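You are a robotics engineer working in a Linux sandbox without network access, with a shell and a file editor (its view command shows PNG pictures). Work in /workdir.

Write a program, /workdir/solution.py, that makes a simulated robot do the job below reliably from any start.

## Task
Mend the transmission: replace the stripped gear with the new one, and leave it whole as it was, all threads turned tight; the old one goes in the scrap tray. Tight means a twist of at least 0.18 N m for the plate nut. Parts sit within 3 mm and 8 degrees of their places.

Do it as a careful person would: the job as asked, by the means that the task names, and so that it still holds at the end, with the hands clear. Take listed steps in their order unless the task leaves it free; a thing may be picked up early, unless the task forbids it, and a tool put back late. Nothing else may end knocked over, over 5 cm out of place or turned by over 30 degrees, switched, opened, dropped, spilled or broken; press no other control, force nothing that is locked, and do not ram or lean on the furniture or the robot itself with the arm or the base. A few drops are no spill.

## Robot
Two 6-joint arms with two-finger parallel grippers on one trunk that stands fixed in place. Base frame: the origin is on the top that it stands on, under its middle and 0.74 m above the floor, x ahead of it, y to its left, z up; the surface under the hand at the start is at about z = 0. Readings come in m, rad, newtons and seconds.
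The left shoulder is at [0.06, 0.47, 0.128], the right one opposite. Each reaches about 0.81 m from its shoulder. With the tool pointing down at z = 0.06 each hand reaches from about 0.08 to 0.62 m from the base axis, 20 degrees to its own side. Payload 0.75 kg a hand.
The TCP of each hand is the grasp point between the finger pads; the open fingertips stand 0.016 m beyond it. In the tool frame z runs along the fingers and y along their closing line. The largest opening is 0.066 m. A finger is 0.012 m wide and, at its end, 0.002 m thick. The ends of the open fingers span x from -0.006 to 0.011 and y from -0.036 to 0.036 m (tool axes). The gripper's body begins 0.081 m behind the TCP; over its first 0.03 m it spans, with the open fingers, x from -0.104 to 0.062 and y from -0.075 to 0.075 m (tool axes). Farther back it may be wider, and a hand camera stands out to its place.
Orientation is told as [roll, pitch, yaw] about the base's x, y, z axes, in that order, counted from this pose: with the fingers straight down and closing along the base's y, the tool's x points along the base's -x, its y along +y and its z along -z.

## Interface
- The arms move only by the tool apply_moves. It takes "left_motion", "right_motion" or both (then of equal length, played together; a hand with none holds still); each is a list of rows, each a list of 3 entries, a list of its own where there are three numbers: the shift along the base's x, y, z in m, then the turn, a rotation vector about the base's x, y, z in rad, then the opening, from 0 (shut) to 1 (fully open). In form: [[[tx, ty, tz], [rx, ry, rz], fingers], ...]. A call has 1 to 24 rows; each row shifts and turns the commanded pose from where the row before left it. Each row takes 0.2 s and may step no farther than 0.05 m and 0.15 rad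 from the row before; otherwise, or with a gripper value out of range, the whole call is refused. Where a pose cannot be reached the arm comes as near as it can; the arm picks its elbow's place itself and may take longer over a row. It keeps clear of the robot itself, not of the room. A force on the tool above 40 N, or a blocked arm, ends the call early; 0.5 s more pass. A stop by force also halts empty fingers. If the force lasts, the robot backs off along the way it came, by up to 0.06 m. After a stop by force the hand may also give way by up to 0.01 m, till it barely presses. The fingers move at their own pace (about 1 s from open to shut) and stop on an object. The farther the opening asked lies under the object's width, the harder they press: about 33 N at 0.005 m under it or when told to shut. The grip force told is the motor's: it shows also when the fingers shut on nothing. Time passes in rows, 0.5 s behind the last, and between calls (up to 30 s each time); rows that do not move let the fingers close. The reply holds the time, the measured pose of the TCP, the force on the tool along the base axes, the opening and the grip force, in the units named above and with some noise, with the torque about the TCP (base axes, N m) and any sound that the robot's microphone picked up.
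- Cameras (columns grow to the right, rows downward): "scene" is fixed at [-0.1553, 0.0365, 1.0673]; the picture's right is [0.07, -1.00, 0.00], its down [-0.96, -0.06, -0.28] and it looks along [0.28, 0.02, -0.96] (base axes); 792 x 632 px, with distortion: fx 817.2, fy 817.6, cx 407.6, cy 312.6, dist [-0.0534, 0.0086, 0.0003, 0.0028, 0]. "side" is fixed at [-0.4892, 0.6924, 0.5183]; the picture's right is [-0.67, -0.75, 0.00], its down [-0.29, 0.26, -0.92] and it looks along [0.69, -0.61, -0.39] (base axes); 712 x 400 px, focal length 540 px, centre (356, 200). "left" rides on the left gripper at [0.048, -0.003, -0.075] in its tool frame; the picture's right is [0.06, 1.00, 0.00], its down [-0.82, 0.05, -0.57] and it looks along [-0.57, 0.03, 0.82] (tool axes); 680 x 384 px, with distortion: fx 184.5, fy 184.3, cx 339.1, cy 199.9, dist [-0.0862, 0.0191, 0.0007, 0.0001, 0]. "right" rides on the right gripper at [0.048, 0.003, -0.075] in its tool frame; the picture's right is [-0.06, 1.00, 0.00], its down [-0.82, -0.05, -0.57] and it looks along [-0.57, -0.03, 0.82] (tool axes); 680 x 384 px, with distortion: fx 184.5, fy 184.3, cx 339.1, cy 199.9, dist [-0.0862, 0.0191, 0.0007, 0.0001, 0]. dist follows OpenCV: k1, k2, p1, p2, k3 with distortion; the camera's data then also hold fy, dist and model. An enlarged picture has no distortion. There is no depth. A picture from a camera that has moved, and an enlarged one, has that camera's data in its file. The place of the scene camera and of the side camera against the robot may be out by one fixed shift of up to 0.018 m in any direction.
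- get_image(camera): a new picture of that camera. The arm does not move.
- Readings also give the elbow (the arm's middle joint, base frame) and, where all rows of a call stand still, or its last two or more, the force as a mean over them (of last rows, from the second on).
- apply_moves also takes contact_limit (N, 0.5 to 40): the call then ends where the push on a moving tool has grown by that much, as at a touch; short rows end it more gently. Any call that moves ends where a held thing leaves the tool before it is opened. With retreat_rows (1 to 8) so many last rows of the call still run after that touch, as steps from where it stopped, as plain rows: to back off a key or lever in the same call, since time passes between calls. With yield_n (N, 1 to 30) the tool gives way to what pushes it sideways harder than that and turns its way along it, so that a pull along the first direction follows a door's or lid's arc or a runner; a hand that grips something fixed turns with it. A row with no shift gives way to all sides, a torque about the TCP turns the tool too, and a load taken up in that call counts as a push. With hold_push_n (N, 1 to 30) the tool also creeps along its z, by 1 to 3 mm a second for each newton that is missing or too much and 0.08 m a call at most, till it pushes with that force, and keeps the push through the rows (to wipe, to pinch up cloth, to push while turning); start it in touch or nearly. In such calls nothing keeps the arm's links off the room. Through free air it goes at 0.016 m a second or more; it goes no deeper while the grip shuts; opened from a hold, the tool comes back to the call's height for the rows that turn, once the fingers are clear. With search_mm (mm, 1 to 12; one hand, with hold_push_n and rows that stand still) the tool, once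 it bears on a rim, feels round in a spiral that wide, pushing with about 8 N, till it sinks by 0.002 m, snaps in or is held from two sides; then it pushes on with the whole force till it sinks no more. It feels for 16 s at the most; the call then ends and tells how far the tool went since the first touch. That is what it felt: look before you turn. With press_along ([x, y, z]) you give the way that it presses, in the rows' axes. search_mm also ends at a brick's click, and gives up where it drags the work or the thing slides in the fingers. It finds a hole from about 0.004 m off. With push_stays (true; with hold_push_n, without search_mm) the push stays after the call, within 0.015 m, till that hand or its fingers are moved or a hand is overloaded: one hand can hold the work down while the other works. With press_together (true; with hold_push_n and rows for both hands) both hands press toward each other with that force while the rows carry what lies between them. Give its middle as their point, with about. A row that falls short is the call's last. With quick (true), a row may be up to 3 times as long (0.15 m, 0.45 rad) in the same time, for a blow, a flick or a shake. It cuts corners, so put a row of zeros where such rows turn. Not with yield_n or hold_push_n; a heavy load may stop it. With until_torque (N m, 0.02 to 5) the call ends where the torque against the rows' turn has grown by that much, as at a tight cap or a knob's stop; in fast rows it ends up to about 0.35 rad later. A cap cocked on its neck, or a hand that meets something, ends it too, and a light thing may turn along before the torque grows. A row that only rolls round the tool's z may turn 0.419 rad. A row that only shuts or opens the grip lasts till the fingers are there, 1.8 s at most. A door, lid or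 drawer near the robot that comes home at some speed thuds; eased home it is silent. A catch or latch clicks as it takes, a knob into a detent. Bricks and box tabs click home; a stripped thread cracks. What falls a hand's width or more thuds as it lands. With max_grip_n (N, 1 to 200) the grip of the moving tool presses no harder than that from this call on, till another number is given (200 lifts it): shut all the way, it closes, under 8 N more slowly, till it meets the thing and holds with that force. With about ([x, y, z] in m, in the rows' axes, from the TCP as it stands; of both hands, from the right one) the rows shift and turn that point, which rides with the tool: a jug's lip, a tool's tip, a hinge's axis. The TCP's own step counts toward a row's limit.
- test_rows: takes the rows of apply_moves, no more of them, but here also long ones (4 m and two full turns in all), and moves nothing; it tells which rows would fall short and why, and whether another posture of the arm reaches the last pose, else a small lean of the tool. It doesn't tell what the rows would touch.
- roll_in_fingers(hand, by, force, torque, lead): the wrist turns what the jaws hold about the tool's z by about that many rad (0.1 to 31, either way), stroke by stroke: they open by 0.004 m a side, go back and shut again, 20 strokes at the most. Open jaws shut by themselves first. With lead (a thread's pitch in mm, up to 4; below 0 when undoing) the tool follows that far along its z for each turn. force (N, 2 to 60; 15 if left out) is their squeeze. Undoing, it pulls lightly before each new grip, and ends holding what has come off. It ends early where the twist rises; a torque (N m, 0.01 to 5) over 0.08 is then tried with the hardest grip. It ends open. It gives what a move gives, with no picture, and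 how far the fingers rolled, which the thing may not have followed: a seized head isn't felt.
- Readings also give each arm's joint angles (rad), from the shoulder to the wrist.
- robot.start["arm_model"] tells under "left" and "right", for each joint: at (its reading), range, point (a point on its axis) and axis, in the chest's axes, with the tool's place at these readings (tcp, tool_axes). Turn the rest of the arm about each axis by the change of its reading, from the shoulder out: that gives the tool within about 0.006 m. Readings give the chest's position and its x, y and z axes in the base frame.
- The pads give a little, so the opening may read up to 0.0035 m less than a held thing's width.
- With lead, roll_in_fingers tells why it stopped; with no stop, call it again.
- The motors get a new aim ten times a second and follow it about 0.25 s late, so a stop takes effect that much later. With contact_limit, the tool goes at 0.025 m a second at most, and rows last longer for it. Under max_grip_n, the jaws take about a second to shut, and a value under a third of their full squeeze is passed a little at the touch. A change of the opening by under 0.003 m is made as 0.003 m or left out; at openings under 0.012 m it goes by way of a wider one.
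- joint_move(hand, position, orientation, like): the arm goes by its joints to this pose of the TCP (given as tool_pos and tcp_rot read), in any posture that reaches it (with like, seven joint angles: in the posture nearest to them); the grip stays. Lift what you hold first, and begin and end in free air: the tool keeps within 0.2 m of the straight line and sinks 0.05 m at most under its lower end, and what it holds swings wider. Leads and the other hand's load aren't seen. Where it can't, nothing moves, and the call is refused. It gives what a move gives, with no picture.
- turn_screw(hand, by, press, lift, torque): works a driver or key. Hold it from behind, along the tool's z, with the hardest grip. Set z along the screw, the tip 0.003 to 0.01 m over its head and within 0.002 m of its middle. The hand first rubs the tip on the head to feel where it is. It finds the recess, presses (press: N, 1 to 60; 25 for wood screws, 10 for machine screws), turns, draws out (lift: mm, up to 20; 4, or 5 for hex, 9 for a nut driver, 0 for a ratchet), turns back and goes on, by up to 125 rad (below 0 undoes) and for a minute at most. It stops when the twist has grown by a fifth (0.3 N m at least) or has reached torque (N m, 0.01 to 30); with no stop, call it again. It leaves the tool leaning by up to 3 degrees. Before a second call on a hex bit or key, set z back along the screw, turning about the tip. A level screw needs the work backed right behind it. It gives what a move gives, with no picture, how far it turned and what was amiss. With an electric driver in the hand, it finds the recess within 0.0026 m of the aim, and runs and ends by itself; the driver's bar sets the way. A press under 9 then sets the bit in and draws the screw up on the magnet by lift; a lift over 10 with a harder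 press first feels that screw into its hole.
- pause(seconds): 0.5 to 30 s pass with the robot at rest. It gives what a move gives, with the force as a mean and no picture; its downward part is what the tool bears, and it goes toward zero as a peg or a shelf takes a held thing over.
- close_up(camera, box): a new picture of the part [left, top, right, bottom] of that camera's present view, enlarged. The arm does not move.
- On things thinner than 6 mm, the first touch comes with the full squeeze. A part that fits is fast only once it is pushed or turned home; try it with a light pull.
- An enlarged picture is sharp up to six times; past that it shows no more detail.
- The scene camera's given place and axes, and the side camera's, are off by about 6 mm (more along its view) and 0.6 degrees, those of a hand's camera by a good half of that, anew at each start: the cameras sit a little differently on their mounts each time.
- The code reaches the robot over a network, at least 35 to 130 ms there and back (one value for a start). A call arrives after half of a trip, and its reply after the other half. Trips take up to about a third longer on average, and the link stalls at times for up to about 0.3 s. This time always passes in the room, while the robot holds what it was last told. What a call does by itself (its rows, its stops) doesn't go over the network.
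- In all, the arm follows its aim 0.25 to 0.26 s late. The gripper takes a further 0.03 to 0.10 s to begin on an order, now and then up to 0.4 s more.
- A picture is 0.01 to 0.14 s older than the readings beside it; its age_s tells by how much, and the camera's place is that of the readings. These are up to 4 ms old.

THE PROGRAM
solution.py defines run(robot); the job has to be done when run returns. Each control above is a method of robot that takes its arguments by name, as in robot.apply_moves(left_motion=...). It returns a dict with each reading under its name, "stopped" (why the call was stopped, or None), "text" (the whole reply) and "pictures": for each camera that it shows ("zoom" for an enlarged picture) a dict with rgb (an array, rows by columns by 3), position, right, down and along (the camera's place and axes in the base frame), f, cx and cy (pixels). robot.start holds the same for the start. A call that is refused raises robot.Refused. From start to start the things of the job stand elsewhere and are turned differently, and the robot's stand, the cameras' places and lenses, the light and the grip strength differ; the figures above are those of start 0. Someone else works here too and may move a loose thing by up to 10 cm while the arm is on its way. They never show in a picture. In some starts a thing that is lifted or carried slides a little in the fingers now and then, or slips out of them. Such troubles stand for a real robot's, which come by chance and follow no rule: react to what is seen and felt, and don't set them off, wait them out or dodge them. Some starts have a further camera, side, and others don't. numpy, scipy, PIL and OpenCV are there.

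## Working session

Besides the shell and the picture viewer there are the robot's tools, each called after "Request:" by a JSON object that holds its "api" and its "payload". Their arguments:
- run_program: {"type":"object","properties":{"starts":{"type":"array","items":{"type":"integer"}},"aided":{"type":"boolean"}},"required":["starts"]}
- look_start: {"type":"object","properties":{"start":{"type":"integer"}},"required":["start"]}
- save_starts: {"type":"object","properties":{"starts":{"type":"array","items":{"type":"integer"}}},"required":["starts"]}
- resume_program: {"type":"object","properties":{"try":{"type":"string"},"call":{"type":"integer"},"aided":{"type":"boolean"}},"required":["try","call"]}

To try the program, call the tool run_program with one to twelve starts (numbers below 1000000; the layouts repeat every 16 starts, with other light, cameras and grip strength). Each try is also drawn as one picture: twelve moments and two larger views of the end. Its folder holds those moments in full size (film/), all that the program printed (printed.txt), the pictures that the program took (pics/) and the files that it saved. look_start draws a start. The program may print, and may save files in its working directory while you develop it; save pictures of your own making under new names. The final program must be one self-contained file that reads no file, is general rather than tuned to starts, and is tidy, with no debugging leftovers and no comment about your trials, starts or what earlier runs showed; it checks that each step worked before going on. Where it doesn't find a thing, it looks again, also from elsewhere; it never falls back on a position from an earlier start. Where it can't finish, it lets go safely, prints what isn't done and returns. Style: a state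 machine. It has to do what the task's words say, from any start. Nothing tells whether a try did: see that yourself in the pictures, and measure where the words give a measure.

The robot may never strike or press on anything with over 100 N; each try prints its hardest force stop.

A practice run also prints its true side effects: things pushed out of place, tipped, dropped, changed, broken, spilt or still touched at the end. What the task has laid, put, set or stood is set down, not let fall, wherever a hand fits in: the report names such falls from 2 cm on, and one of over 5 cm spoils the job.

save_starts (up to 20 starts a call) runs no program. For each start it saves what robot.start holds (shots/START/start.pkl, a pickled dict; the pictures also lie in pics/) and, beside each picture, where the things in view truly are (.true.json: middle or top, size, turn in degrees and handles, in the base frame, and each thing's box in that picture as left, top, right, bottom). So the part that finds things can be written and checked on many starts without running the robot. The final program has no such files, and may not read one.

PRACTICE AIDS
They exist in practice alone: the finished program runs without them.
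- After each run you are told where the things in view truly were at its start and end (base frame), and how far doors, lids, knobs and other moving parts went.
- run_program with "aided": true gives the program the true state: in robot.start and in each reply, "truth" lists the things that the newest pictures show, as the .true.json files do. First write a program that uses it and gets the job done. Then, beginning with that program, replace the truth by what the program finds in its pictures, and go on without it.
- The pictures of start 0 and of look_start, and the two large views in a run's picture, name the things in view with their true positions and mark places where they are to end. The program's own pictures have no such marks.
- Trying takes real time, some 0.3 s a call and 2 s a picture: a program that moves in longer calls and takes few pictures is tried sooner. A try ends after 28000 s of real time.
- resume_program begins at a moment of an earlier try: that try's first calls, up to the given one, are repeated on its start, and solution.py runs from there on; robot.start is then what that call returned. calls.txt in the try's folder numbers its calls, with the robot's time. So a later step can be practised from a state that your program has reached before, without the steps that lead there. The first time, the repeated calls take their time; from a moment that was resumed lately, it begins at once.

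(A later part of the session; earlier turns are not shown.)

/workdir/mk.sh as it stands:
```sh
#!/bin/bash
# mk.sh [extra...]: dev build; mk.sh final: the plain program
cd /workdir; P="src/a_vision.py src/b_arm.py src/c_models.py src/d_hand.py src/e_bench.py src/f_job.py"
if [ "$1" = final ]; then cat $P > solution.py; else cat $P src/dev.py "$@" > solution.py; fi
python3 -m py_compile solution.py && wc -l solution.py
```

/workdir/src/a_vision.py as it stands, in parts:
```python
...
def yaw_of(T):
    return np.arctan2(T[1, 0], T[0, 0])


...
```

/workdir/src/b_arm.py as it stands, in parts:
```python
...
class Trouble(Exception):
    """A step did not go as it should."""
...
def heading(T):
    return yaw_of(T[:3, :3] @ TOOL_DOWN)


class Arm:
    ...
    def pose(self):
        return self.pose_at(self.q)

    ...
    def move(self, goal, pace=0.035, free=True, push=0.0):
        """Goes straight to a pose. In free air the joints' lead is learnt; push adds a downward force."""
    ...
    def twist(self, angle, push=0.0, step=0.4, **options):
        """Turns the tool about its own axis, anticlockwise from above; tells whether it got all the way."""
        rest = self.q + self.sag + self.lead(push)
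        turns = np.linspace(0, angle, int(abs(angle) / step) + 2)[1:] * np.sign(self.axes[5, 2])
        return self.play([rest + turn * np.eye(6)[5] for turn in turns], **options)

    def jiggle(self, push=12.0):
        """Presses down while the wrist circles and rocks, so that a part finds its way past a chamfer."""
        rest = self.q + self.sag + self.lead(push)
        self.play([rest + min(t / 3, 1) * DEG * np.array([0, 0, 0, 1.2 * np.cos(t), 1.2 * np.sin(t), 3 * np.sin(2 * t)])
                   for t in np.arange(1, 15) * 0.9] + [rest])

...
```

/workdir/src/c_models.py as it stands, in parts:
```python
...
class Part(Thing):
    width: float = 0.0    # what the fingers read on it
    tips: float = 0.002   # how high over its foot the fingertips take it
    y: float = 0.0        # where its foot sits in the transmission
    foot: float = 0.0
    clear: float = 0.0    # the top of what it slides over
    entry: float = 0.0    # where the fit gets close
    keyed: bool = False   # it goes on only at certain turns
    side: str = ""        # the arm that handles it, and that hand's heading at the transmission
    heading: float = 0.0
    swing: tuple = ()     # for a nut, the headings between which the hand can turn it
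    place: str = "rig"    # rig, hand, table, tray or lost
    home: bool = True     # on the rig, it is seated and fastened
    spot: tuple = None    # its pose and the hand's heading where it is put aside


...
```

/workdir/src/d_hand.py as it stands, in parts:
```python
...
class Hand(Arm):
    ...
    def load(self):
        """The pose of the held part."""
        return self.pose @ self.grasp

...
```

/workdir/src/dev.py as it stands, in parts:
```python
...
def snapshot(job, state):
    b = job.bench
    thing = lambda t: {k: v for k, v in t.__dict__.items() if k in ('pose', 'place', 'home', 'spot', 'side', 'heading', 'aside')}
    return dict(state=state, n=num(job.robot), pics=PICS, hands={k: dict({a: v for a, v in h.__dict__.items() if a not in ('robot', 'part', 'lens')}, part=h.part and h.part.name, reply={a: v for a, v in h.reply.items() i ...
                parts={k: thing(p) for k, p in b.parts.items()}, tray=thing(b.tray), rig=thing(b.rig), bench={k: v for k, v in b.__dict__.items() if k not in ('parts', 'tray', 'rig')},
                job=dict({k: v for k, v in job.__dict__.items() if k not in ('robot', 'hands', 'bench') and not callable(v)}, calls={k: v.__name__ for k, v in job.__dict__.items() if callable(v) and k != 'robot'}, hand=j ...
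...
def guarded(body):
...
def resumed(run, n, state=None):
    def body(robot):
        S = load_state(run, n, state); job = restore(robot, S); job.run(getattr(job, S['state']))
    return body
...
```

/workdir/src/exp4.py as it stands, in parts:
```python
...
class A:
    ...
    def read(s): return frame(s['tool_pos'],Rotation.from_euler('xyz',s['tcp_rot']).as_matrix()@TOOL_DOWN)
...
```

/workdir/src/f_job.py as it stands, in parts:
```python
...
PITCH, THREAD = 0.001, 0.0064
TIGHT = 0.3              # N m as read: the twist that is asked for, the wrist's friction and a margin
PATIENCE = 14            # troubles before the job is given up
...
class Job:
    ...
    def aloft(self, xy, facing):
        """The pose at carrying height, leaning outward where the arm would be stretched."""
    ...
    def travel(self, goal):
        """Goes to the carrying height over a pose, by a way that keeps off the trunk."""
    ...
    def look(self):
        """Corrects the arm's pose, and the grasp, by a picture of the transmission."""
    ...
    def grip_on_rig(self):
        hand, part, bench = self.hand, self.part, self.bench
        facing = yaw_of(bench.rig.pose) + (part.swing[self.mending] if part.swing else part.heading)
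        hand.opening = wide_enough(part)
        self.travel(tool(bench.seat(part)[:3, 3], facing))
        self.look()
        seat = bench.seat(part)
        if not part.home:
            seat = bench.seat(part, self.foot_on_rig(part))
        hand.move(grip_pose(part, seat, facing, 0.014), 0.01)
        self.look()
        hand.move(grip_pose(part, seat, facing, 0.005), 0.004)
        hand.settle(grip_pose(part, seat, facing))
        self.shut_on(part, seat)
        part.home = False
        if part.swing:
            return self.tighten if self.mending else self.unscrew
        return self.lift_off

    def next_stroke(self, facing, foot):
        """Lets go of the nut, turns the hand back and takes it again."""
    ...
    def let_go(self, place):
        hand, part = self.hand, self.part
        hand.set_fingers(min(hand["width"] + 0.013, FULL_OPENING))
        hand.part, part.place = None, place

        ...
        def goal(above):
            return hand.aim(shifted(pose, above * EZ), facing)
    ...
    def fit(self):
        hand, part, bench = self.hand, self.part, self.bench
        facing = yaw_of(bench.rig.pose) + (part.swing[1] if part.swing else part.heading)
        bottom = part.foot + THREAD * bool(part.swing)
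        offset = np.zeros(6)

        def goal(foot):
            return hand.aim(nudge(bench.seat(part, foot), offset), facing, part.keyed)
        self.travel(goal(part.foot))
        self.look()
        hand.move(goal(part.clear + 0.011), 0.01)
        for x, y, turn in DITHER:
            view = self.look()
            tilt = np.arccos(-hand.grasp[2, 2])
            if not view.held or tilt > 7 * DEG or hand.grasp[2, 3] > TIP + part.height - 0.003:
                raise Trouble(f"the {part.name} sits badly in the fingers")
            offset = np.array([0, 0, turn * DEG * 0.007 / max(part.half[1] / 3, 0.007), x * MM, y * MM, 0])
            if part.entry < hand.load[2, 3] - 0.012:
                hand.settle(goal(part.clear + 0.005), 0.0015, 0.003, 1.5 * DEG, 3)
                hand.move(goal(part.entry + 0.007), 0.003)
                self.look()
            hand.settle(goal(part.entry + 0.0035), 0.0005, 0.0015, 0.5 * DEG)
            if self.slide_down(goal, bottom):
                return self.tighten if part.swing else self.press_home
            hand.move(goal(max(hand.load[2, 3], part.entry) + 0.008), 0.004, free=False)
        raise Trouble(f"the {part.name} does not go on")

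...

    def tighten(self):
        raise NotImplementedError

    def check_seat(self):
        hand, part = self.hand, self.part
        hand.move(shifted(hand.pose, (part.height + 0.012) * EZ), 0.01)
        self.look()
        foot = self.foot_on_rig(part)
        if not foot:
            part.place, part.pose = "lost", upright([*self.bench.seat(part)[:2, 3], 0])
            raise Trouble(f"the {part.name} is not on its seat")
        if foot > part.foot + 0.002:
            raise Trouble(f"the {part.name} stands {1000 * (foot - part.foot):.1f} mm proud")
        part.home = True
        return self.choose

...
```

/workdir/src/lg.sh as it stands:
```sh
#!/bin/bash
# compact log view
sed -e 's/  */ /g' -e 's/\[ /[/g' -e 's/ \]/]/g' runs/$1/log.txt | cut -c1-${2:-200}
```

```bash
cd /workdir; src/lg.sh 014_start1 420 | grep -v '^left_\|^right_\|^chest'; cat runs/014_start1/calls.txt | tail -26 | head -12
```

```text
729 l restore<body t726 [140. 145.7 146.6] [-0.6 0.4 59.7] load [140.2 145.7 122.5] [0.4 -0.2 -133.6] lag [-0.3 -0.9 -1.7] F [2.0, -0.6, 13.9] Mz -0.1 w 0.023 32.9 
730 l twist<body t728 [140.2 147.4 146.3] [0.1 -0.6 -69.4] load [140.5 147. 122.2] [-0.5 0.5 97.3] lag [-0.2 -2.6 4.7] F [0.3, 1.1, 0.7] Mz 0.04 w 0.0227 32.7 
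731 l body t755 [140.9 146.6 143.] [0.3 0. -140.7] load [140.8 146.3 119.] [-0.5 -0.1 25.9] lag [-0.9 -2.1 7.8] F [-0.2, 1.1, -1.3] Mz 0.03 w 0.0358 0.1 ['fingers rolled: 6.004', 'strokes: 4']
time_s: 755.2
stops so far: 13, the hardest at 58 N
fingers rolled: 6.004
strokes: 4
733 l body t817 [140.3 147.1 140.5] [0.2 -0.1 141.8] load [140. 147.1 116.4] [-0.4 0.1 -51.5] lag [-0.4 -2.1 10.4] F [0.9, -3.0, 0.7] Mz 0.0 w 0.0358 0.1 ['fingers rolled: 17.104', 'strokes: 6']
time_s: 817.2
stops so far: 13, the hardest at 58 N
fingers rolled: 17.104
strokes: 6
735 l body t882 [139.9 148.7 138.7] [-0.3 0.6 -72.7] load [139.9 148.6 114.6] [0.2 -0.5 94.] lag [0.1 -3.8 12.1] F [-0.3, 1.4, -0.6] Mz -0.04 w 0.0368 0.1 ['fingers rolled: 12.811', 'strokes: 7', 'stopped: the twist at the wrist rose to the torque asked for']
time_s: 882.1
stops so far: 13, the hardest at 58 N
fingers rolled: 12.811
strokes: 7
stopped: the twist at the wrist rose to the torque asked for
737 l set_fingers<body t884 [139.8 148.2 138.7] [-0.2 0.4 -72.4] load [139.9 148.2 114.6] [0.1 -0.4 94.2] lag [0.5 -1.9 7.5] F [0.0, -1.1, -3.7] Mz 0.0 w 0.0234 32.8 
738 l twist<body t884 [139.8 148.2 138.7] [-0.2 0.4 -72.4] load [139.9 148.2 114.6] [0.1 -0.4 94.2] lag [0.4 -2.3 7.5] F [1.0, -1.7, -0.6] Mz 0.1 w 0.0234 33.6 
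739 l twist<body t885 [140.1 148.3 138.7] [-0.2 0.4 -72.5] load [140.1 148.2 114.6] [0.1 -0.4 94.2] lag [0.4 -2.3 7.5] F [-1.3, -1.4, -1.7] Mz 0.23 w 0.0234 33.1 
740 l twist<body t886 [139.9 148.2 138.7] [-0.3 0.4 -72.7] load [139.9 148.2 114.7] [0.2 -0.4 93.9] lag [0.7 -2.3 7.4] F [-0.6, -0.6, -1.6] Mz 0.32 w 0.0234 32.9 
741 l twist<body t886 [139.9 148.2 138.7] [-0.3 0.4 -73.1] load [139.9 148.2 114.7] [0.2 -0.4 93.5] lag [0.5 -2.3 7.4] F [-1.0, -1.4, 0.0] Mz 0.34 w 0.0234 32.8 
742 l twist<body t887 [140. 148.3 139.] [-0.3 0.4 -73.8] load [140. 148.2 114.9] [0.2 -0.3 92.9] lag [0.4 -2.3 7.4] F [0.1, -3.9, -1.1] Mz 0.34 w 0.0234 32.7 
743 l twist<body t888 [140. 148.2 138.9] [-0.3 0.3 -75.] load [140. 148. 114.8] [0.2 -0.2 91.7] lag [0.5 -2.2 7.7] F [-0.2, -1.1, -0.6] Mz 0.36 w 0.0234 33.5 
744 l twist<body t889 [140.1 148.2 138.9] [-0.3 0.3 -76.6] load [140.1 148.1 114.8] [0.2 -0.2 90.1] lag [0.4 -2.5 7.6] F [-0.7, -0.8, -0.7] Mz 0.4 w 0.0234 33.0 
745 l twist<body t890 [140. 148.4 138.8] [-0.3 0.3 -78.5] load [140. 148.3 114.7] [0.2 -0.2 88.2] lag [0.5 -2.4 7.6] F [0.0, -0.4, -0.9] Mz 0.41 w 0.0234 32.9 
746 l twist<body t890 [140.2 148.4 138.8] [-0.4 0.3 -80.5] load [140.2 148.3 114.7] [0.2 -0.2 86.1] lag [0.3 -2.2 7.5] F [-0.3, 1.4, -1.0] Mz 0.45 w 0.0234 32.5 
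747 l twist<body t891 [140.3 148.5 138.8] [-0.4 0.3 -82.7] load [140.2 148.3 114.7] [0.2 -0.2 83.9] lag [0.4 -2.3 7.5] F [0.4, 0.3, -1.5] Mz 0.51 w 0.0234 32.5 
748 l twist<body t892 [140.3 148.5 138.8] [-0.4 0.2 -85.5] load [140.3 148.3 114.7] [0.2 -0.1 81.1] lag [0.4 -2.3 7.5] F [0.2, 0.7, 0.9] Mz 0.52 w 0.0237 32.6 
749 l twist<body t893 [140.5 149. 138.6] [-0.5 0.3 -88.9] load [140.3 148.8 114.6] [0.4 -0.2 77.8] lag [0.3 -2.7 7.7] F [0.1, 2.2, 0.8] Mz 0.52 w 0.0237 32.9 
750 l twist<body t893 [140.8 149.8 138.9] [-0.7 0.4 -94.5] load [140.6 149.7 114.8] [0.6 -0.2 72.2] lag [-0. -3.1 7.2] F [0.1, 2.3, -0.8] Mz 0.28 w 0.0234 33.0 
751 l twist<body t894 [142. 151.1 138.8] [-1.3 0.4 -101.4] load [141.6 151.1 114.8] [1.1 -0.1 65.3] lag [-0.8 -3.5 7.4] F [0.0, 4.9, -0.1] Mz 0.14 w 0.0227 32.7 
752 l twist<body t895 [142.9 152.1 138.9] [-1.7 0.2 -108.] load [142.2 152.2 114.9] [1.5 0.2 58.6] lag [-0.3 -3.3 7.1] F [-1.1, 3.4, -1.9] Mz 0.34 w 0.0221 33.0 
753 l twist<body t896 [144.1 153.1 139.2] [-2.3 -0.1 -114.9] load [143.2 153.2 115.1] [2. 0.6 51.7] lag [-0.5 -3.2 7.2] F [0.6, 2.1, -6.3] Mz 0.24 w 0.0221 32.4 
728 725.3 s apply_moves
729 726.2 s apply_moves
730 728.0 s apply_moves
731 755.2 s roll_in_fingers
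732 755.2 s close_up
733 817.2 s roll_in_fingers
734 817.2 s close_up
735 882.1 s roll_in_fingers
736 882.2 s close_up
737 883.5 s apply_moves
738 884.3 s apply_moves
739 885.0 s apply_moves
```

```bash
cd /workdir; python3 - <<'E'
p='src/f_job.py'; s=open(p).read()
s=s.replace('''    def tighten(self):
        raise NotImplementedError
''','''    def tighten(self):
        """Runs the nut down stroke by stroke until it bears, then turns it slowly up to its torque."""
        hand, part = self.hand, self.part
        for _ in range(16):
            foot, wrist = hand.load[2, 3], hand.q[5]
            stroke = (heading(hand.pose) - yaw_of(self.bench.rig.pose) - part.swing[0]) % (2 * np.pi)
            bears = not hand.twist(-stroke, 6, 0.3, until_torque=0.1)
            self.next_stroke(part.swing[1], max(foot - PITCH * abs(hand.q[5] - wrist) / (2 * np.pi), part.foot))
            if bears and hand.torque_up(TIGHT):
                self.let_go("rig")
                return self.check_seat
        part.jammed = True
        raise Trouble(f"the {part.name} does not get tight")
''')
s=s.replace('''TIGHT = 0.3 ''','''TIGHT = 0.35''')
s=s.replace('''            return self.tighten if self.mending else self.unscrew
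''','''            return self.tighten if self.mending and not part.jammed else self.unscrew
''')
s=s.replace('''        if foot > part.foot + 0.002:
''','''        part.jammed = foot > part.foot + 0.002
        if part.jammed:
''')
s=s.replace('''        self.travel(goal(part.foot))
        self.look()
''','''        part.jammed = False
        self.travel(goal(part.foot))
        if not self.look().rig:
            # The part hides the transmission, so the arm takes its bearings from beside it.
            hand.move(self.aloft(hand.pose[:3, 3] - 0.045 * bench.rig.pose[:3, 0], heading(hand.pose)))
            self.look()
            self.travel(goal(part.foot))
''')
open(p,'w').write(s)
p='src/c_models.py'; s=open(p).read()
s=s.replace('''    spot: tuple = None ''','''    jammed: bool = False  # on the rig, it has to come off again
    spot: tuple = None ''')
open(p,'w').write(s)
p='src/b_arm.py'; s=open(p).read()
s=s.replace('''    def jiggle(self''','''    def torque_up(self, torque):
        """Turns clockwise in small steps until the twist reads this much; tells whether it about did."""
        peak = 0.0
        for step in range(20):
            self.twist(-0.065, step=0.035)
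            peak = max(peak, self["moment"][2])
            if peak > torque or (step > 5 and peak < 0.3 * torque):
                break
        return peak > 0.8 * torque

    def jiggle(self''')
open(p,'w').write(s)
p='src/dev.py'; s=open(p).read()
s=s.replace("'heading', 'aside')","'heading', 'jammed')")
open(p,'w').write(s)
E
cat > src/run.py <<'E'
STOP=lambda job,name:name in('inspect',) or (name=='recover')
run=guarded(resumed('013_start1',729,'tighten'))
E
./mk.sh src/run.py
```

```text
1660 solution.py
```

Request:
{"api": "resume_program", "payload": {"try": "013_start1", "call": 729}}

```text
start 1: the program ran to its end; ended at 1069 s after 211 calls; force stops 0; side effects: none; picture: runs/015_start1/film.png
truly, at the start (base frame, m): lower sleeve middle [0.14, 0.036, 0.077], turned -90.0 degrees; new gear middle [0.131, 0.242, 0.006], turned -10.0 degrees; brass pinion middle [0.14, 0.074, 0.094], turned -90.0 degrees; output gear middle [0.14, 0.036, 0.09], turned -90.0 degrees; bearing plate middle [0.14, 0.06, 0.112], turned -90.0 degrees; output pulley middle [0.14, 0.036, 0.126], turned -90.0 degrees; plate nut middle [0.14, 0.146, 0.127], turned -90.0 degrees; plate nut middle [0.14, -0.026, 0.127], turned -90.0 degrees; shaft keeper middle [0.14, 0.036, 0.144], turned -90.0 degrees; stripped gear middle [0.14, 0.074, 0.076], turned -90.0 degrees; scrap tray top [0.225, -0.22, 0.004], turned -90.0 degrees; leaflet middle [0.292, 0.328, 0.133], turned -90.0 degrees; scrap tray middle [0.225, -0.22, 0.013], turned -90.0 degrees; pine blank middle [0.4, -0.24, 0.01], turned 91.0 degrees; cordless driver middle [0.533, 0.187, 0.028], turned 90.0 degrees; driver chuck middle [0.45, 0.281, 0.028], turned to 0.0 degrees (shut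 0.0, open 360.0)
truly, at the end (base frame, m): lower sleeve middle [0.14, 0.036, 0.077], turned -90.0 degrees; new gear middle [0.14, 0.074, 0.076], turned 86.0 degrees; brass pinion middle [0.14, 0.074, 0.094], turned -90.0 degrees; output gear middle [0.14, 0.036, 0.09], turned -150.0 degrees; bearing plate middle [0.139, 0.059, 0.112], turned -90.0 degrees; output pulley middle [0.14, 0.035, 0.126], turned -89.0 degrees; plate nut middle [0.14, 0.146, 0.127], turned -173.0 degrees; plate nut middle [0.14, -0.026, 0.127], turned 12.0 degrees; shaft keeper middle [0.14, 0.036, 0.145], turned -92.0 degrees; stripped gear middle [0.225, -0.22, 0.01], turned -29.0 degrees; scrap tray top [0.225, -0.219, 0.004], turned -90.0 degrees; leaflet middle [0.292, 0.328, 0.133], turned -90.0 degrees; scrap tray middle [0.225, -0.219, 0.013], turned -90.0 degrees; driver chuck middle [0.45, 0.281, 0.028], turned to 0.0 degrees (shut 0.0, open 360.0); pine blank middle [0.4, -0.24, 0.01], turned 91.0 degrees; cordless driver middle [0.533, 0.187, 0.028], turned 90.0 degrees
truly, parts that move: driver chuck turns from 0 (shut) to 360 (open) degrees: 0 at the start, 0 to 0 on the way, 0 at the end; cordless driver trigger slides from 0 (shut) to 7 (open) mm: -0 at the start, -0 to -0 on the way, -0 at the end
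calls 940 real 307 s
```

```bash
cd /workdir; src/lg.sh 015_start1 260 | grep -v 'set_fingers\|next_stroke' | sed -e 's/load \(\[[^]]*\]\) \[[^]]*\]/load \1/'
```

```text
729 l restore<body t726 [140. 145.7 146.6] [-0.6 0.4 59.7] load [140.2 145.7 122.5] lag [-0.3 -0.9 -1.7] F [2.0, -0.6, 13.9] Mz -0.1 w 0.023 32.9 
===== 729 tighten left nut
730 l twist<tighten t732 [141.2 146.1 145.9] [0.6 0.6 161.1] load [141.1 145.7 121.9] lag [-1.1 -1.5 5.7] F [0.6, -2.0, 0.0] Mz 0.02 w 0.0227 32.7 
734 l twist<tighten t742 [141.3 146.2 145.7] [0.2 0.3 161.] load [141.3 146.2 121.] lag [-1.2 -1.9 5.7] F [1.0, -4.1, 0.0] Mz 0.01 w 0.023 33.0 
740 l twist<tighten t756 [141.5 146.1 143.6] [0.1 0.2 160.9] load [141.4 146.1 120.4] lag [-1.1 -2.5 5.9] F [1.6, -2.4, 0.0] Mz -0.01 w 0.024 32.8 
745 l twist<tighten t769 [141.9 146. 143.7] [0.6 -0.1 161.] load [141.3 146. 119.3] lag [-1.5 -2.1 6.] F [2.0, -3.6, 1.4] Mz 0.0 w 0.024 33.3 
749 l twist<tighten t781 [141.9 145.8 144.2] [0.4 0.1 161.1] load [140.8 146. 118.8] lag [-1.8 -2.2 4.9] F [1.6, -2.4, 0.4] Mz 0.05 w 0.0224 32.9 
753 l twist<tighten t793 [141.5 146.3 140.5] [0.1 -0.2 160.9] load [141.8 146.1 118.3] lag [-0.9 -1.5 5.6] F [0.2, -2.9, -1.0] Mz 0.02 w 0.023 33.0 
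757 l twist<tighten t804 [141.5 146.3 141.8] [0.2 0. 160.8] load [141.1 146.3 117.6] lag [-1.6 -1.7 4.7] F [1.9, -4.7, -0.1] Mz 0.03 w 0.024 33.2 
761 l twist<tighten t815 [142.1 145.7 140.1] [0.5 0. 160.9] load [141.8 145.6 116.8] lag [-2.6 -1.2 5.4] F [1.9, -5.2, -0.3] Mz 0.02 w 0.0234 33.1 
766 l twist<tighten t826 [140.2 147. 141.6] [-0.2 -0. -40.9] load [140.1 147. 116.5] lag [-1.5 -2. 5.] F [-0.2, -2.3, 1.1] Mz -0.09 w 0.0224 33.2 ['stopped in row 7 (left hand): the torque grew by the amount asked; the commanded pose is now t
774 l twist<torque_up<tighten t835 [140.9 146.6 141.] [-0.2 -0.3 57.6] load [140.4 145.7 116.5] lag [-0.6 -2.1 3.] F [0.2, 4.2, 0.3] Mz 0.15 w 0.0237 33.0 
775 l twist<torque_up<tighten t836 [140.9 146.6 141.] [-0.2 -0.3 55.5] load [140.4 145.7 116.5] lag [-0.7 -2.1 3.] F [0.9, 1.6, 0.0] Mz 0.1 w 0.0237 32.8 
776 l twist<torque_up<tighten t837 [140.9 146.5 141.] [-0.2 -0.3 53.4] load [140.3 145.7 116.5] lag [-0.5 -2.1 3.] F [-0.8, 2.5, 0.9] Mz 0.16 w 0.0237 32.9 
777 l twist<torque_up<tighten t838 [140.5 146.3 141.1] [-0.2 -0.3 50.3] load [139.9 145.5 116.5] lag [-0.2 -1.7 3.] F [0.0, -0.8, 0.2] Mz 0.02 w 0.023 33.5 
778 l twist<torque_up<tighten t839 [139.9 145.9 141.1] [-0.2 -0.2 48.] load [139.3 145.1 116.6] lag [-0.2 -1.9 2.9] F [0.4, 2.9, 0.1] Mz 0.09 w 0.0227 33.3 
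779 l twist<torque_up<tighten t840 [139.9 145.9 141.1] [-0.2 -0.2 46.1] load [139.2 145.1 116.6] lag [-0.8 -2.2 3.] F [-0.1, 3.6, 0.3] Mz 0.15 w 0.0227 32.9 
780 l twist<torque_up<tighten t840 [139.9 145.9 141.1] [-0.2 -0.2 44.2] load [139.2 145.2 116.6] lag [-0.8 -2.2 3.] F [-0.9, 1.5, 0.9] Mz 0.14 w 0.0227 33.3 
781 l twist<torque_up<tighten t842 [139.8 145.9 141.1] [-0.2 -0.2 42.3] load [139.1 145.1 116.6] lag [-0.7 -2.1 3.] F [-0.5, 1.9, 0.0] Mz 0.2 w 0.0227 33.0 
782 l twist<torque_up<tighten t842 [139.8 145.9 141.1] [-0.2 -0.2 40.6] load [139.1 145.1 116.6] lag [-0.7 -2.2 3.] F [-0.5, 3.4, 0.5] Mz 0.2 w 0.0224 33.1 
783 l twist<torque_up<tighten t844 [139.8 145.9 141.1] [-0.2 -0.2 38.9] load [139.1 145.2 116.6] lag [-0.7 -2.2 3.] F [-0.5, 3.0, 0.0] Mz 0.25 w 0.0224 33.4 
784 l twist<torque_up<tighten t844 [139.8 145.9 141.1] [-0.2 -0.2 37.5] load [139. 145.2 116.6] lag [-0.6 -2.2 3.] F [-0.8, 0.2, -0.3] Mz 0.23 w 0.0224 33.3 
785 l twist<torque_up<tighten t845 [139.8 145.9 141.1] [-0.2 -0.2 36.1] load [139. 145.2 116.6] lag [-0.7 -2.2 3.] F [-0.6, 1.4, 0.1] Mz 0.25 w 0.0224 32.9 
786 l twist<torque_up<tighten t846 [139.7 145.9 141.1] [-0.2 -0.2 34.6] load [138.9 145.2 116.6] lag [-0.7 -2.2 3.] F [-0.3, 1.6, -1.4] Mz 0.27 w 0.0224 33.0 
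787 l twist<torque_up<tighten t847 [139.6 145.8 141.1] [-0.2 -0.2 33.3] load [138.8 145.2 116.6] lag [-0.7 -2.1 3.] F [-0.7, 2.6, -0.4] Mz 0.29 w 0.0224 32.9 
788 l twist<torque_up<tighten t848 [139.6 145.8 141.1] [-0.2 -0.2 32.2] load [138.8 145.2 116.6] lag [-0.7 -2.2 3.] F [0.3, 0.3, -0.1] Mz 0.31 w 0.0224 32.6 
789 l twist<torque_up<tighten t849 [139.6 145.8 141.1] [-0.2 -0.2 31.4] load [138.7 145.2 116.6] lag [-0.6 -2.2 3.] F [0.9, 1.2, 0.2] Mz 0.31 w 0.0224 33.2 
790 l twist<torque_up<tighten t850 [139.6 145.8 141.1] [-0.2 -0.2 30.5] load [138.7 145.2 116.6] lag [-0.7 -2.2 3.] F [-0.2, 1.2, 0.5] Mz 0.33 w 0.0224 33.1 
791 l twist<torque_up<tighten t851 [139.6 145.8 141.1] [-0.1 -0.2 29.7] load [138.7 145.2 116.6] lag [-0.7 -2.2 3.] F [-0.6, -0.6, 0.8] Mz 0.35 w 0.0224 33.0 
792 l twist<torque_up<tighten t852 [139.5 145.7 141.1] [-0.2 -0.2 28.9] load [138.6 145.1 116.6] lag [-0.6 -2.2 3.] F [-1.0, 3.0, 0.2] Mz 0.33 w 0.0224 32.8 
793 l twist<torque_up<tighten t853 [139.5 145.7 141.1] [-0.2 -0.2 28.3] load [138.6 145.2 116.6] lag [-0.6 -2.3 3.] F [0.0, 0.8, 1.7] Mz 0.33 w 0.0224 32.9 
===== 794 check_seat left nut
795 l check_seat t856 [139.1 140. 176.5] [-1.6 0.4 29.] lag [-0.9 0.4 7.7] F [0.8, -0.6, -4.1] Mz 0.01 w 0.0355 0.1 
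796 sight_fixed True share 0.72 n 221 strain 0.2 fits 1 0.0s moved [0.2 0. -0.1] [-0.04 0.01 0.2]
797 foot_on_rig left nut True share 0.85 n 50 strain 4.6 fits 1 0.7s proud 0.4 [0.5 0.2 96.7]
===== 797 choose left nut
798 l rise<travel<stand_by t857 [138.7 139.5 191.3] [-0. 0. 28.6] lag [-0.1 -1. 0.6] F [-1.5, 5.9, -4.2] Mz -0.01 w 0.0355 0.1 
799 l travel<stand_by<use t859 [137.6 222.3 187.8] [-1.6 -0.3 -89.7] lag [0.1 4.9 -1.4] F [1.6, -4.9, 0.9] Mz 0.01 w 0.0355 0.1 
800 l travel<stand_by<use t860 [120.5 298. 242.7] [-0.2 -1. -90.1] lag [-0.3 1.8 2.6] F [0.6, 0.0, -4.0] Mz 0.03 w 0.0355 0.1 
===== 800 pick_up right nut
801 r travel<pick_up t861 [140.2 -221.1 184.1] [0.2 1.6 89.7] lag [0.3 6.3 4.] F [-1.0, -3.2, -1.4] Mz -0.02 w 0.0394 0.0 
802 r travel<pick_up t863 [50.4 -293.9 195.7] [0. -1.1 90.1] lag [-2.3 1.3 1.] F [-0.2, 3.5, 1.1] Mz 0.01 w 0.0394 0.1 
803 r pick_up t864 [48.8 -293.1 76.9] [-0.1 1. 89.7] lag [-0.4 2.6 -1.7] F [0.7, -0.4, 1.3] Mz 0.04 w 0.0394 0.2 
804 sight_lying right nut True share 0.95 n 75 strain 0.0 fits 1 0.7s moved [-0. -0. -0.] [-0. -0.03 -0.01] at [48. -292.6 0.] -9.1 off [-2. -0.6 0.]
805 r pick_up t866 [47.8 -293.1 41.6] [-0. 0.5 89.9] lag [-0.4 2.3 0.4] F [0.3, -0.4, 1.9] Mz 0.08 w 0.0394 0.0 
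806 sight_lying right nut True share 0.96 n 76 strain 0.2 fits 1 0.7s moved [-0. 0. -0.1] [-0.01 -0.08 -0.] at [48.4 -292.5 0.] -9.3 off [0.5 0.1 0.]
807 r pick_up t867 [47.9 -291.9 29.5] [-0. -0.1 90.1] lag [0.1 1.7 0.2] F [0.3, 0.7, 2.7] Mz 0.06 w 0.0394 0.1 
808 r settle<pick_up t868 [47.6 -292.9 23.6] [-0.2 -0.2 90.] lag [0.4 2.2 0.4] F [0.6, -0.1, 3.6] Mz -0.01 w 0.0394 0.0 
810 r pick_up t870 [46.7 -290.7 52.7] [-0.1 -2.1 89.9] load [46.8 -290.6 27.8] lag [-0.7 6.5 6.3] F [0.1, 0.4, -4.9] Mz -0.03 w 0.024 32.7 
===== 810 check_grasp right nut
811 sight_held right nut True share 0.98 n 62 strain 0.2 fits 1 0.6s grasp [0.6 -0.1 24.8] [-0.7 -0.1 -99.6] change [-0. -0.2 -0.3 0. 0.2 0.1]
===== 811 fit right nut
812 r rise<travel<fit t872 [45.6 -292.3 193.1] [0.1 -1.4 90.] load [45.6 -292.3 168.3] lag [0.2 2.8 7.] F [-0.1, -0.5, -3.4] Mz -0.01 w 0.024 32.9 
813 r travel<fit t874 [143.6 -219.7 186.6] [0.5 0.9 89.9] load [143.5 -220.7 161.8] lag [-0.1 4.7 3.6] F [-0.1, -4.0, -1.4] Mz -0.02 w 0.024 32.8 
814 r travel<fit t876 [136.8 -25. 185.1] [0.3 0.4 135.] load [137.3 -25.6 160.3] lag [-0.5 3.4 6.5] F [-0.5, -6.5, -2.2] Mz -0.01 w 0.024 33.0 
815 sight_held right nut True share 0.97 n 59 strain 0.0 fits 1 0.0s grasp [0.5 -0.1 24.9] [-0.7 -0.1 -99.6] change [0.1 -0. -0. -0. 0.1 -0.1]
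815 sight_fixed right nut True share 0.98 n 101 strain 2.0 fits 1 0.0s moved [0.5 0.3 -1.9] [-0.46 0.3 -0.08]
816 r fit t877 [139.8 -25.8 166.9] [-0.2 -0.8 134.8] load [140. -25.8 142.] lag [0.2 0.5 15.] F [1.1, 8.4, 2.0] Mz 0.0 w 0.024 33.3 
817 sight_held right nut True share 1.00 n 58 strain 0.0 fits 1 0.0s grasp [0.5 -0. 24.9] [-0.7 -0.1 -99.6] change [-0. 0. -0. -0. -0. 0.]
817 sight_fixed right nut True share 0.98 n 86 strain 0.7 fits 1 0.0s moved [-0.1 0.1 -0.2] [-0.07 0.03 0.04]
818 r settle<fit t878 [139.6 -25.6 155.1] [0.3 -0.7 134.7] load [139.7 -25.8 130.2] lag [0.3 1.9 2.8] F [-0.3, -0.1, 1.7] Mz 0.01 w 0.024 33.1 
819 r fit t879 [139.7 -24.5 160.1] [-0.1 -0.9 134.7] load [139.8 -24.5 135.2] lag [0.8 0.5 18.9] F [0.7, 2.3, -3.1] Mz 0.02 w 0.024 32.7 
820 sight_held right nut True share 0.98 n 57 strain 0.0 fits 1 0.0s grasp [0.4 -0. 25.] [-0.6 -0. -99.7] change [0.1 0. -0.1 -0. 0.1 -0.1]
820 sight_fixed right nut True share 0.98 n 86 strain 0.5 fits 1 0.0s moved [0. 0.1 0.] [-0.01 -0.02 -0.01]
821 r settle<fit t880 [140. -25.8 156.6] [-0.1 -0.7 134.7] load [140.1 -25.8 131.6] lag [0.3 0.8 9.] F [0.1, 4.8, 1.2] Mz -0.01 w 0.024 33.2 
822 r slide_down<fit t881 [140.3 -25.6 147.6] [-0.3 -0.9 134.7] load [140.4 -25.5 122.6] lag [-0.5 1.3 1.9] F [1.0, 1.9, 1.9] Mz 0.02 w 0.0237 33.1 
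823 r slide_down<fit t882 [140.6 -25.2 146.] [-0.4 -1. 134.8] load [140.7 -25. 121.1] lag [-1.6 1. -0.3] F [2.1, 3.9, 11.4] Mz 0.03 w 0.0234 32.8 
===== 823 tighten right nut
824 r twist<tighten t885 [140.5 -25.2 145.7] [-0. 1.1 -74.4] load [140.2 -24.3 120.7] lag [0. 1. 7.3] F [0.2, -0.1, 0.4] Mz 0.0 w 0.023 32.9 
830 r twist<tighten t898 [140.8 -25.1 142.9] [-0. 0.1 -74.2] load [140.8 -25. 120.] lag [-0.6 1.9 7.] F [-0.9, -3.0, -1.2] Mz 0.03 w 0.0243 32.8 
834 r twist<tighten t910 [140.4 -23.3 144.8] [-0.1 0.8 -74.3] load [140.5 -23.7 119.1] lag [0.4 -0.3 5.3] F [-0.9, 2.8, -0.1] Mz 0.03 w 0.0227 33.0 
839 r twist<tighten t921 [140.5 -25. 143.] [-0.5 0.3 -74.3] load [140.3 -24.9 118.9] lag [-0.7 2.8 5.2] F [-1.1, -2.1, -0.3] Mz 0.02 w 0.0227 32.7 
844 r twist<tighten t933 [140.9 -26. 141.8] [-0.3 -0.2 -74.5] load [140.5 -25.2 118.5] lag [-1.5 4.6 5.3] F [-0.4, -5.7, 1.0] Mz 0.04 w 0.0243 33.2 
848 r twist<tighten t944 [141. -25.7 141.] [-0.3 -0.1 -74.5] load [140.6 -24.9 117.7] lag [-1.6 4.1 5.9] F [-0.5, -4.6, 1.3] Mz 0.04 w 0.0237 32.5 
852 r twist<tighten t953 [140.4 -25. 140.9] [0. -0.1 -74.3] load [140.4 -25.1 117.2] lag [-0.2 2.8 6.2] F [-0.6, 1.0, 0.0] Mz 0.03 w 0.0227 32.8 
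856 r twist<tighten t964 [140.6 -24.7 140.8] [-0.2 0.3 -74.2] load [140.6 -25. 116.5] lag [0.2 1.7 6.] F [-1.0, -2.7, 0.0] Mz 0.0 w 0.024 32.6 
860 r twist<tighten t975 [140.4 -23.7 139.6] [0. 0.5 -74.2] load [140.6 -24.2 116.] lag [0.4 1.4 6.3] F [-0.3, -0.3, -0.4] Mz 0.0 w 0.0234 33.4 
864 r twist<tighten t986 [141.2 -26.8 140.8] [-0.1 -0.3 -74.5] load [140.7 -25. 115.9] lag [-2.2 6.6 6.9] F [-1.3, -8.8, 0.5] Mz -0.01 w 0.0224 32.4 
869 r twist<tighten t995 [140.6 -26.4 143.2] [0.3 0.2 83.8] load [140.5 -26.2 116.3] lag [-0.3 4.1 6.2] F [-0.5, -4.3, 2.1] Mz -0.12 w 0.023 33.0 ['stopped in row 4 (right hand): the torque grew by the amount asked; the commanded pose is now th
875 r twist<torque_up<tighten t1001 [140.5 -25. 140.] [-0.1 -0.5 134.] load [140.8 -25.2 116.5] lag [0.5 -0. 3.3] F [-0.5, -4.5, -1.0] Mz 0.18 w 0.0224 33.1 
876 r twist<torque_up<tighten t1002 [140.3 -24.9 140.] [-0.1 -0.4 132.3] load [140.6 -25.1 116.5] lag [0.7 -0. 3.3] F [0.1, 1.3, -0.2] Mz 0.24 w 0.0224 32.9 
877 r twist<torque_up<tighten t1003 [140.4 -24.9 140.] [-0.2 -0.4 130.7] load [140.7 -25.1 116.5] lag [0.4 -0.1 3.3] F [0.3, 1.4, -0.1] Mz 0.24 w 0.0224 32.9 
878 r twist<torque_up<tighten t1004 [140.5 -24.9 140.] [-0.3 -0.3 129.1] load [140.8 -25.1 116.5] lag [0.5 -0.1 3.3] F [0.1, 1.6, 1.0] Mz 0.3 w 0.0224 32.9 
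879 r twist<torque_up<tighten t1005 [140.5 -24.9 140.] [-0.3 -0.3 127.6] load [140.9 -25.1 116.5] lag [0.6 0. 3.3] F [0.7, 1.4, -0.6] Mz 0.31 w 0.0224 33.1 
880 r twist<torque_up<tighten t1006 [140.3 -24.8 140.] [-0.3 -0.3 126.3] load [140.6 -25. 116.5] lag [0.7 -0. 3.3] F [1.4, 5.2, 0.3] Mz 0.31 w 0.0224 33.1 
881 r twist<torque_up<tighten t1007 [140.4 -24.9 140.2] [-0.4 -0.3 125.2] load [140.8 -25.2 116.7] lag [0.4 0.2 3.3] F [1.4, 1.5, -1.6] Mz 0.3 w 0.0224 32.6 
882 r twist<torque_up<tighten t1008 [140.4 -24.9 140.2] [-0.4 -0.3 124.] load [140.7 -25.1 116.7] lag [0.5 -0.1 3.5] F [1.2, 4.0, 0.0] Mz 0.36 w 0.0224 32.7 
===== 883 check_seat right nut
884 r check_seat t1011 [141.5 -23.2 173.9] [-0.8 -0.7 124.3] lag [-0.7 -1.2 11.] F [-0.2, 1.9, -2.9] Mz -0.01 w 0.0355 0.1 
885 sight_fixed True share 0.96 n 132 strain 2.9 fits 1 0.0s moved [0.3 -0.1 1.5] [0.02 -0.18 -0.14]
886 foot_on_rig right nut True share 0.97 n 58 strain 3.8 fits 1 0.7s proud -0.3 [0.4 0.4 101.7]
===== 886 choose right nut
===== 886 pick_up pulley
887 r rise<travel<pick_up t1012 [142.3 -22.7 190.1] [-0.1 -0.1 124.5] lag [0.1 -0.4 -1.6] F [-1.1, -4.1, -1.7] Mz 0.04 w 0.0566 0.1 
888 r travel<pick_up t1014 [140.4 -221.7 193.4] [-0.6 -0.8 90.] lag [-0.1 -4.1 -2.3] F [1.3, 4.3, 0.8] Mz 0.02 w 0.0566 0.1 
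889 r travel<pick_up t1016 [-11.5 -206.5 188.4] [-1.2 0.1 90.2] lag [-1.8 2.5 -2.] F [0.8, -4.7, -1.0] Mz -0.04 w 0.0566 0.0 
890 r pick_up t1018 [-9.2 -207.2 74.8] [-0.7 0.3 90.] lag [-0.4 -2.6 -8.5] F [0.0, 0.3, 2.7] Mz -0.01 w 0.0566 0.1 
891 sight_lying pulley True share 0.89 n 87 strain 1.2 fits 1 0.6s moved [-0. -0.1 0.7] [-0.01 0.01 0.06] at [-15.3 -201.3 0.] 27.8 off [-3.3 4.7 0.]
892 r pick_up t1019 [-14.9 -203.1 38.5] [-0.1 0.1 89.9] lag [-1.4 -2.5 -8.4] F [-0.1, -0.3, 2.9] Mz 0.03 w 0.0566 0.0 
893 sight_lying pulley True share 0.90 n 88 strain 1.3 fits 1 0.7s moved [-0.1 0.3 -0.] [-0.06 -0.19 -0.02] at [-15. -200.9 0.] 29.2 off [0.3 0.4 0.]
894 r pick_up t1020 [-14.1 -202.3 24.1] [-0.4 -0.2 90.2] lag [0.2 -1.3 -8.5] F [-0.5, 0.9, 2.0] Mz -0.02 w 0.0566 0.0 
895 r settle<pick_up t1021 [-14.8 -200. 18.] [0. -0.2 89.7] lag [-0.4 -0.4 -7.1] F [-0.4, 0.0, 2.6] Mz 0.0 w 0.0566 0.0 
897 r pick_up t1024 [-14.6 -198.6 44.8] [0.2 -1.4 89.2] load [-14.7 -200.4 26.9] lag [-2.2 4.1 1.3] F [0.4, 1.2, -5.2] Mz -0.04 w 0.0406 33.4 
===== 897 check_grasp pulley
898 sight_held pulley True share 0.91 n 74 strain 1.3 fits 1 0.7s grasp [2.2 -0.1 17.2] [-1.1 0.5 -60.] change [-0.7 0.1 0.5 0.1 -0. 0.7]
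===== 898 fit pulley
899 r rise<travel<fit t1026 [-16.9 -196.4 191.2] [0.7 -0.9 89.4] load [-17. -198.4 173.9] lag [-1.3 -0.2 2.6] F [-1.1, 1.2, -4.1] Mz 0.0 w 0.0406 33.0 
900 r travel<fit t1028 [141.6 -218.5 187.7] [1. 0.6 90.4] load [141.4 -220.9 170.5] lag [-0.2 0.8 -3.4] F [-0.8, -3.4, -3.4] Mz -0.05 w 0.0406 32.8 
901 r travel<fit t1030 [135.7 39.6 180.1] [-0.3 0.5 90.3] load [135.9 37.3 162.9] lag [-0.3 -0.3 1.6] F [-1.6, -8.5, -3.5] Mz 0.0 w 0.0406 33.3 
902 sight_held pulley True share 0.82 n 66 strain 0.6 fits 3 0.1s grasp [2. -0.1 17.2] [0.2 -0.4 -60.] change [1.3 -0.8 0. 0.1 0.2 -0.]
902 sight_fixed pulley True share 0.87 n 125 strain 0.8 fits 1 0.0s moved [0.1 0.2 -0.2] [-0.05 0.05 0.34]
903 r fit t1031 [140.9 37. 173.6] [0.5 0.6 89.8] load [140.9 34.8 156.4] lag [-0.7 -2. 13.4] F [2.4, 11.7, 2.1] Mz 0.02 w 0.0406 32.8 
904 sight_held pulley True share 0.85 n 68 strain 0.0 fits 1 0.0s grasp [2. -0.1 17.3] [0.2 -0.4 -60.3] change [-0. -0.1 -0.4 0. 0. -0.1]
904 sight_fixed pulley True share 0.79 n 100 strain 1.0 fits 1 0.0s moved [0.1 -0.1 -0.2] [-0.04 0.05 -0.04]
905 r settle<fit t1032 [140.5 38.2 169.4] [0.4 0.2 90.1] load [140.5 36.2 152.] lag [-2.3 -2.6 11.8] F [1.5, 12.5, 2.1] Mz -0.03 w 0.0406 32.6 
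906 r fit t1034 [140.1 37.9 160.2] [0.5 0.2 90.1] load [140. 35.8 142.9] lag [-2.1 -2.4 11.8] F [2.6, 12.0, 1.7] Mz 0.04 w 0.0406 33.1 
907 sight_held pulley True share 0.85 n 68 strain 0.1 fits 1 0.0s grasp [1.8 -0.1 17.5] [0.3 -0.5 -60.5] change [0.2 -0. -0.2 0. 0.2 -0.1]
907 sight_fixed pulley True share 0.79 n 103 strain 1.8 fits 1 0.0s moved [-0.1 -0.2 -0.1] [-0.05 0.03 -0.05]
908 r settle<fit t1034 [139.7 37.3 155.7] [-0.1 0.8 90.4] load [139.8 35.2 138.3] lag [-1.7 -0.9 -4.2] F [-0.2, 0.4, 2.5] Mz 0.0 w 0.0406 32.9 
909 r slide_down<fit t1036 [141. 37.5 150.6] [0.1 0.1 90.4] load [141. 35.7 133.1] lag [-1.5 -2.1 7.9] F [1.5, 11.9, 3.5] Mz 0.03 w 0.0406 33.1 
910 r slide_down<fit t1037 [141.3 38. 142.4] [0.4 -0.1 90.2] load [141.2 36.2 125.] lag [-3.2 -1.5 -5.4] F [1.4, 4.4, 3.9] Mz 0.0 w 0.0406 32.6 
911 r slide_down<fit t1038 [141.3 37.8 134.8] [0.1 -0. 90.5] load [141.3 36. 117.4] lag [-3.1 -1.5 -6.1] F [0.7, 6.0, 12.3] Mz -0.03 w 0.0406 33.0 
===== 911 press_home pulley
===== 912 check_seat pulley
913 r check_seat t1041 [139.8 38.3 164.7] [0.5 -0.3 90.5] lag [-0.3 -0.1 -0.1] F [-1.5, -9.0, -2.0] Mz -0.03 w 0.0538 0.0 
914 sight_fixed True share 0.76 n 211 strain 1.4 fits 1 0.0s moved [-0.1 0. -0.1] [-0.03 -0.01 -0.05]
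915 foot_on_rig pulley True share 0.88 n 60 strain 3.5 fits 1 0.6s proud 0.4 [0.4 0.3 90.]
===== 915 choose pulley
===== 915 pick_up keeper
916 r rise<travel<pick_up t1042 [140. 38.8 190.7] [-0.3 0.1 90.8] lag [-0.7 -0.6 -0.6] F [-0.2, -8.1, -2.5] Mz 0.0 w 0.0365 0.1 
917 r travel<pick_up t1044 [139.6 -222.4 197.7] [0.1 -1.5 90.1] lag [-1.4 -3.5 -3.7] F [1.4, 4.2, 1.5] Mz 0.0 w 0.0365 0.1 
918 r travel<pick_up t1046 [-7.4 -270.1 189.4] [-1.5 -0.1 89.9] lag [-1.8 -0.7 -7.1] F [-0.1, -0.7, 2.8] Mz 0.02 w 0.0365 0.1 
919 r pick_up t1048 [-8.4 -271.6 75.3] [-0.3 -0.1 89.9] lag [-1. -1.9 -7.9] F [0.1, 0.8, 1.7] Mz 0.05 w 0.0365 0.0 
920 sight_lying keeper True share 1.00 n 68 strain 0.1 fits 1 1.1s moved [0.1 -0.2 -0.4] [0.02 0.04 -0.] at [-16.2 -266.1 0.] -0.0 off [-6.2 3.9 0.]
921 r pick_up t1049 [-14. -268. 39.9] [-0.4 0.2 89.6] lag [-2.9 -1.9 -8.3] F [-1.0, 0.8, 1.9] Mz 0.03 w 0.0365 0.1 
922 sight_lying keeper True share 0.97 n 66 strain 0.8 fits 1 0.7s moved [-0.1 -0. 0.4] [-0.07 -0.16 -0.03] at [-15.6 -265.7 0.] -0.0 off [0.6 0.5 0.]
923 r pick_up t1051 [-15.2 -266.9 24.8] [-0.2 -0. 89.9] lag [-1.8 -1.3 -7.9] F [0.0, 0.2, 2.0] Mz 0.05 w 0.0365 0.0 
924 r settle<pick_up t1051 [-15.7 -265.9 18.7] [-0.1 -0. 90.] lag [-1.1 -1.4 -7.7] F [-0.5, 1.3, 3.1] Mz 0.08 w 0.0365 0.0 
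926 r pick_up t1054 [-17.9 -262.1 47.9] [0.5 -1.5 90.] load [-18.1 -261.8 28.8] lag [-2.4 1.8 -1.1] F [-0.9, 0.6, -3.6] Mz 0.01 w 0.0211 33.4 
===== 926 check_grasp keeper
927 sight_held keeper True share 0.98 n 50 strain 0.3 fits 1 0.6s grasp [-0.2 -0.1 19.4] [-0.1 -0.2 -90.1] change [0.1 -0.1 -0. 0.1 0.4 -0.3]
===== 927 fit keeper
928 r rise<travel<fit t1056 [-22.2 -257.9 192.9] [1.1 -1. 90.5] load [-22.5 -257.3 173.5] lag [-1.1 -1. 0.3] F [-0.5, 0.4, -2.6] Mz 0.02 w 0.0211 33.1 
929 r travel<fit t1058 [140.1 -218. 184.5] [1. 1. 90.8] load [139.8 -218.1 165.2] lag [1.7 1.6 -2.4] F [-1.0, -3.5, -1.7] Mz -0.03 w 0.0211 33.1 
930 r travel<fit t1061 [139.3 35.7 183.2] [0.1 0.8 90.2] load [139.4 35.7 163.8] lag [-1.2 0.9 -1.7] F [-1.6, -9.0, -2.6] Mz 0.02 w 0.0211 33.2 
931 sight_held keeper True share 0.95 n 37 strain 0.3 fits 1 0.0s grasp [-0.5 -0. 19.9] [-0.2 -0.1 -89.6] change [-0.1 0.1 0.5 -0.1 0.3 -0.6]
931 sight_fixed keeper True share 0.81 n 107 strain 0.5 fits 1 0.0s moved [0.6 0.5 -0.6] [-0.02 0.07 0.08]
932 r fit t1062 [139.7 36.1 176.4] [-0.2 -0.4 90.3] load [139.8 36.7 156.5] lag [-0. -2.5 9.9] F [0.9, 11.5, 2.9] Mz -0.02 w 0.0211 32.9 
933 sight_held keeper True share 0.90 n 36 strain 0.0 fits 1 0.0s grasp [-0.4 -0.1 19.9] [-0.2 -0.1 -89.6] change [-0.1 0. -0. 0.1 -0.1 0.]
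933 sight_fixed keeper True share 0.88 n 111 strain 1.2 fits 1 0.0s moved [0.1 -0.1 -0.1] [-0.06 0.1 0.02]
934 r settle<fit t1062 [139.7 35.3 167.8] [-0.1 -0.3 90.3] load [139.9 35.8 147.9] lag [-0.4 -2.3 10.8] F [2.5, 11.2, 1.6] Mz -0.02 w 0.0211 32.5 
935 r slide_down<fit t1064 [141. 36.5 157.4] [-0.5 -0.5 90.2] load [141.3 37.1 137.5] lag [-1.3 -2.7 3.6] F [1.6, 7.9, 2.7] Mz -0.01 w 0.0211 32.7 
936 r slide_down<fit t1065 [141.3 36.3 155.7] [0. -1.2 90.] load [141.4 37.1 135.8] lag [-1.8 -2.5 -2.] F [1.2, 9.0, 8.4] Mz 0.03 w 0.0211 33.5 
===== 936 press_home keeper
===== 937 check_seat keeper
938 r check_seat t1067 [141. 37.6 179.4] [0. -1.5 89.9] lag [-1.2 -0.1 -0.2] F [-1.2, -9.4, -3.0] Mz -0.02 w 0.0339 0.2 
939 sight_fixed True share 0.64 n 199 strain 0.8 fits 9 2.0s moved [-0.1 -0.2 -0.] [-0.01 0.02 -0.04]
940 foot_on_rig keeper True share 0.88 n 60 strain 11.9 fits 1 1.8s proud 1.1 [0.5 0.3 89.]
===== 940 choose keeper
===== 940 inspect keeper
```

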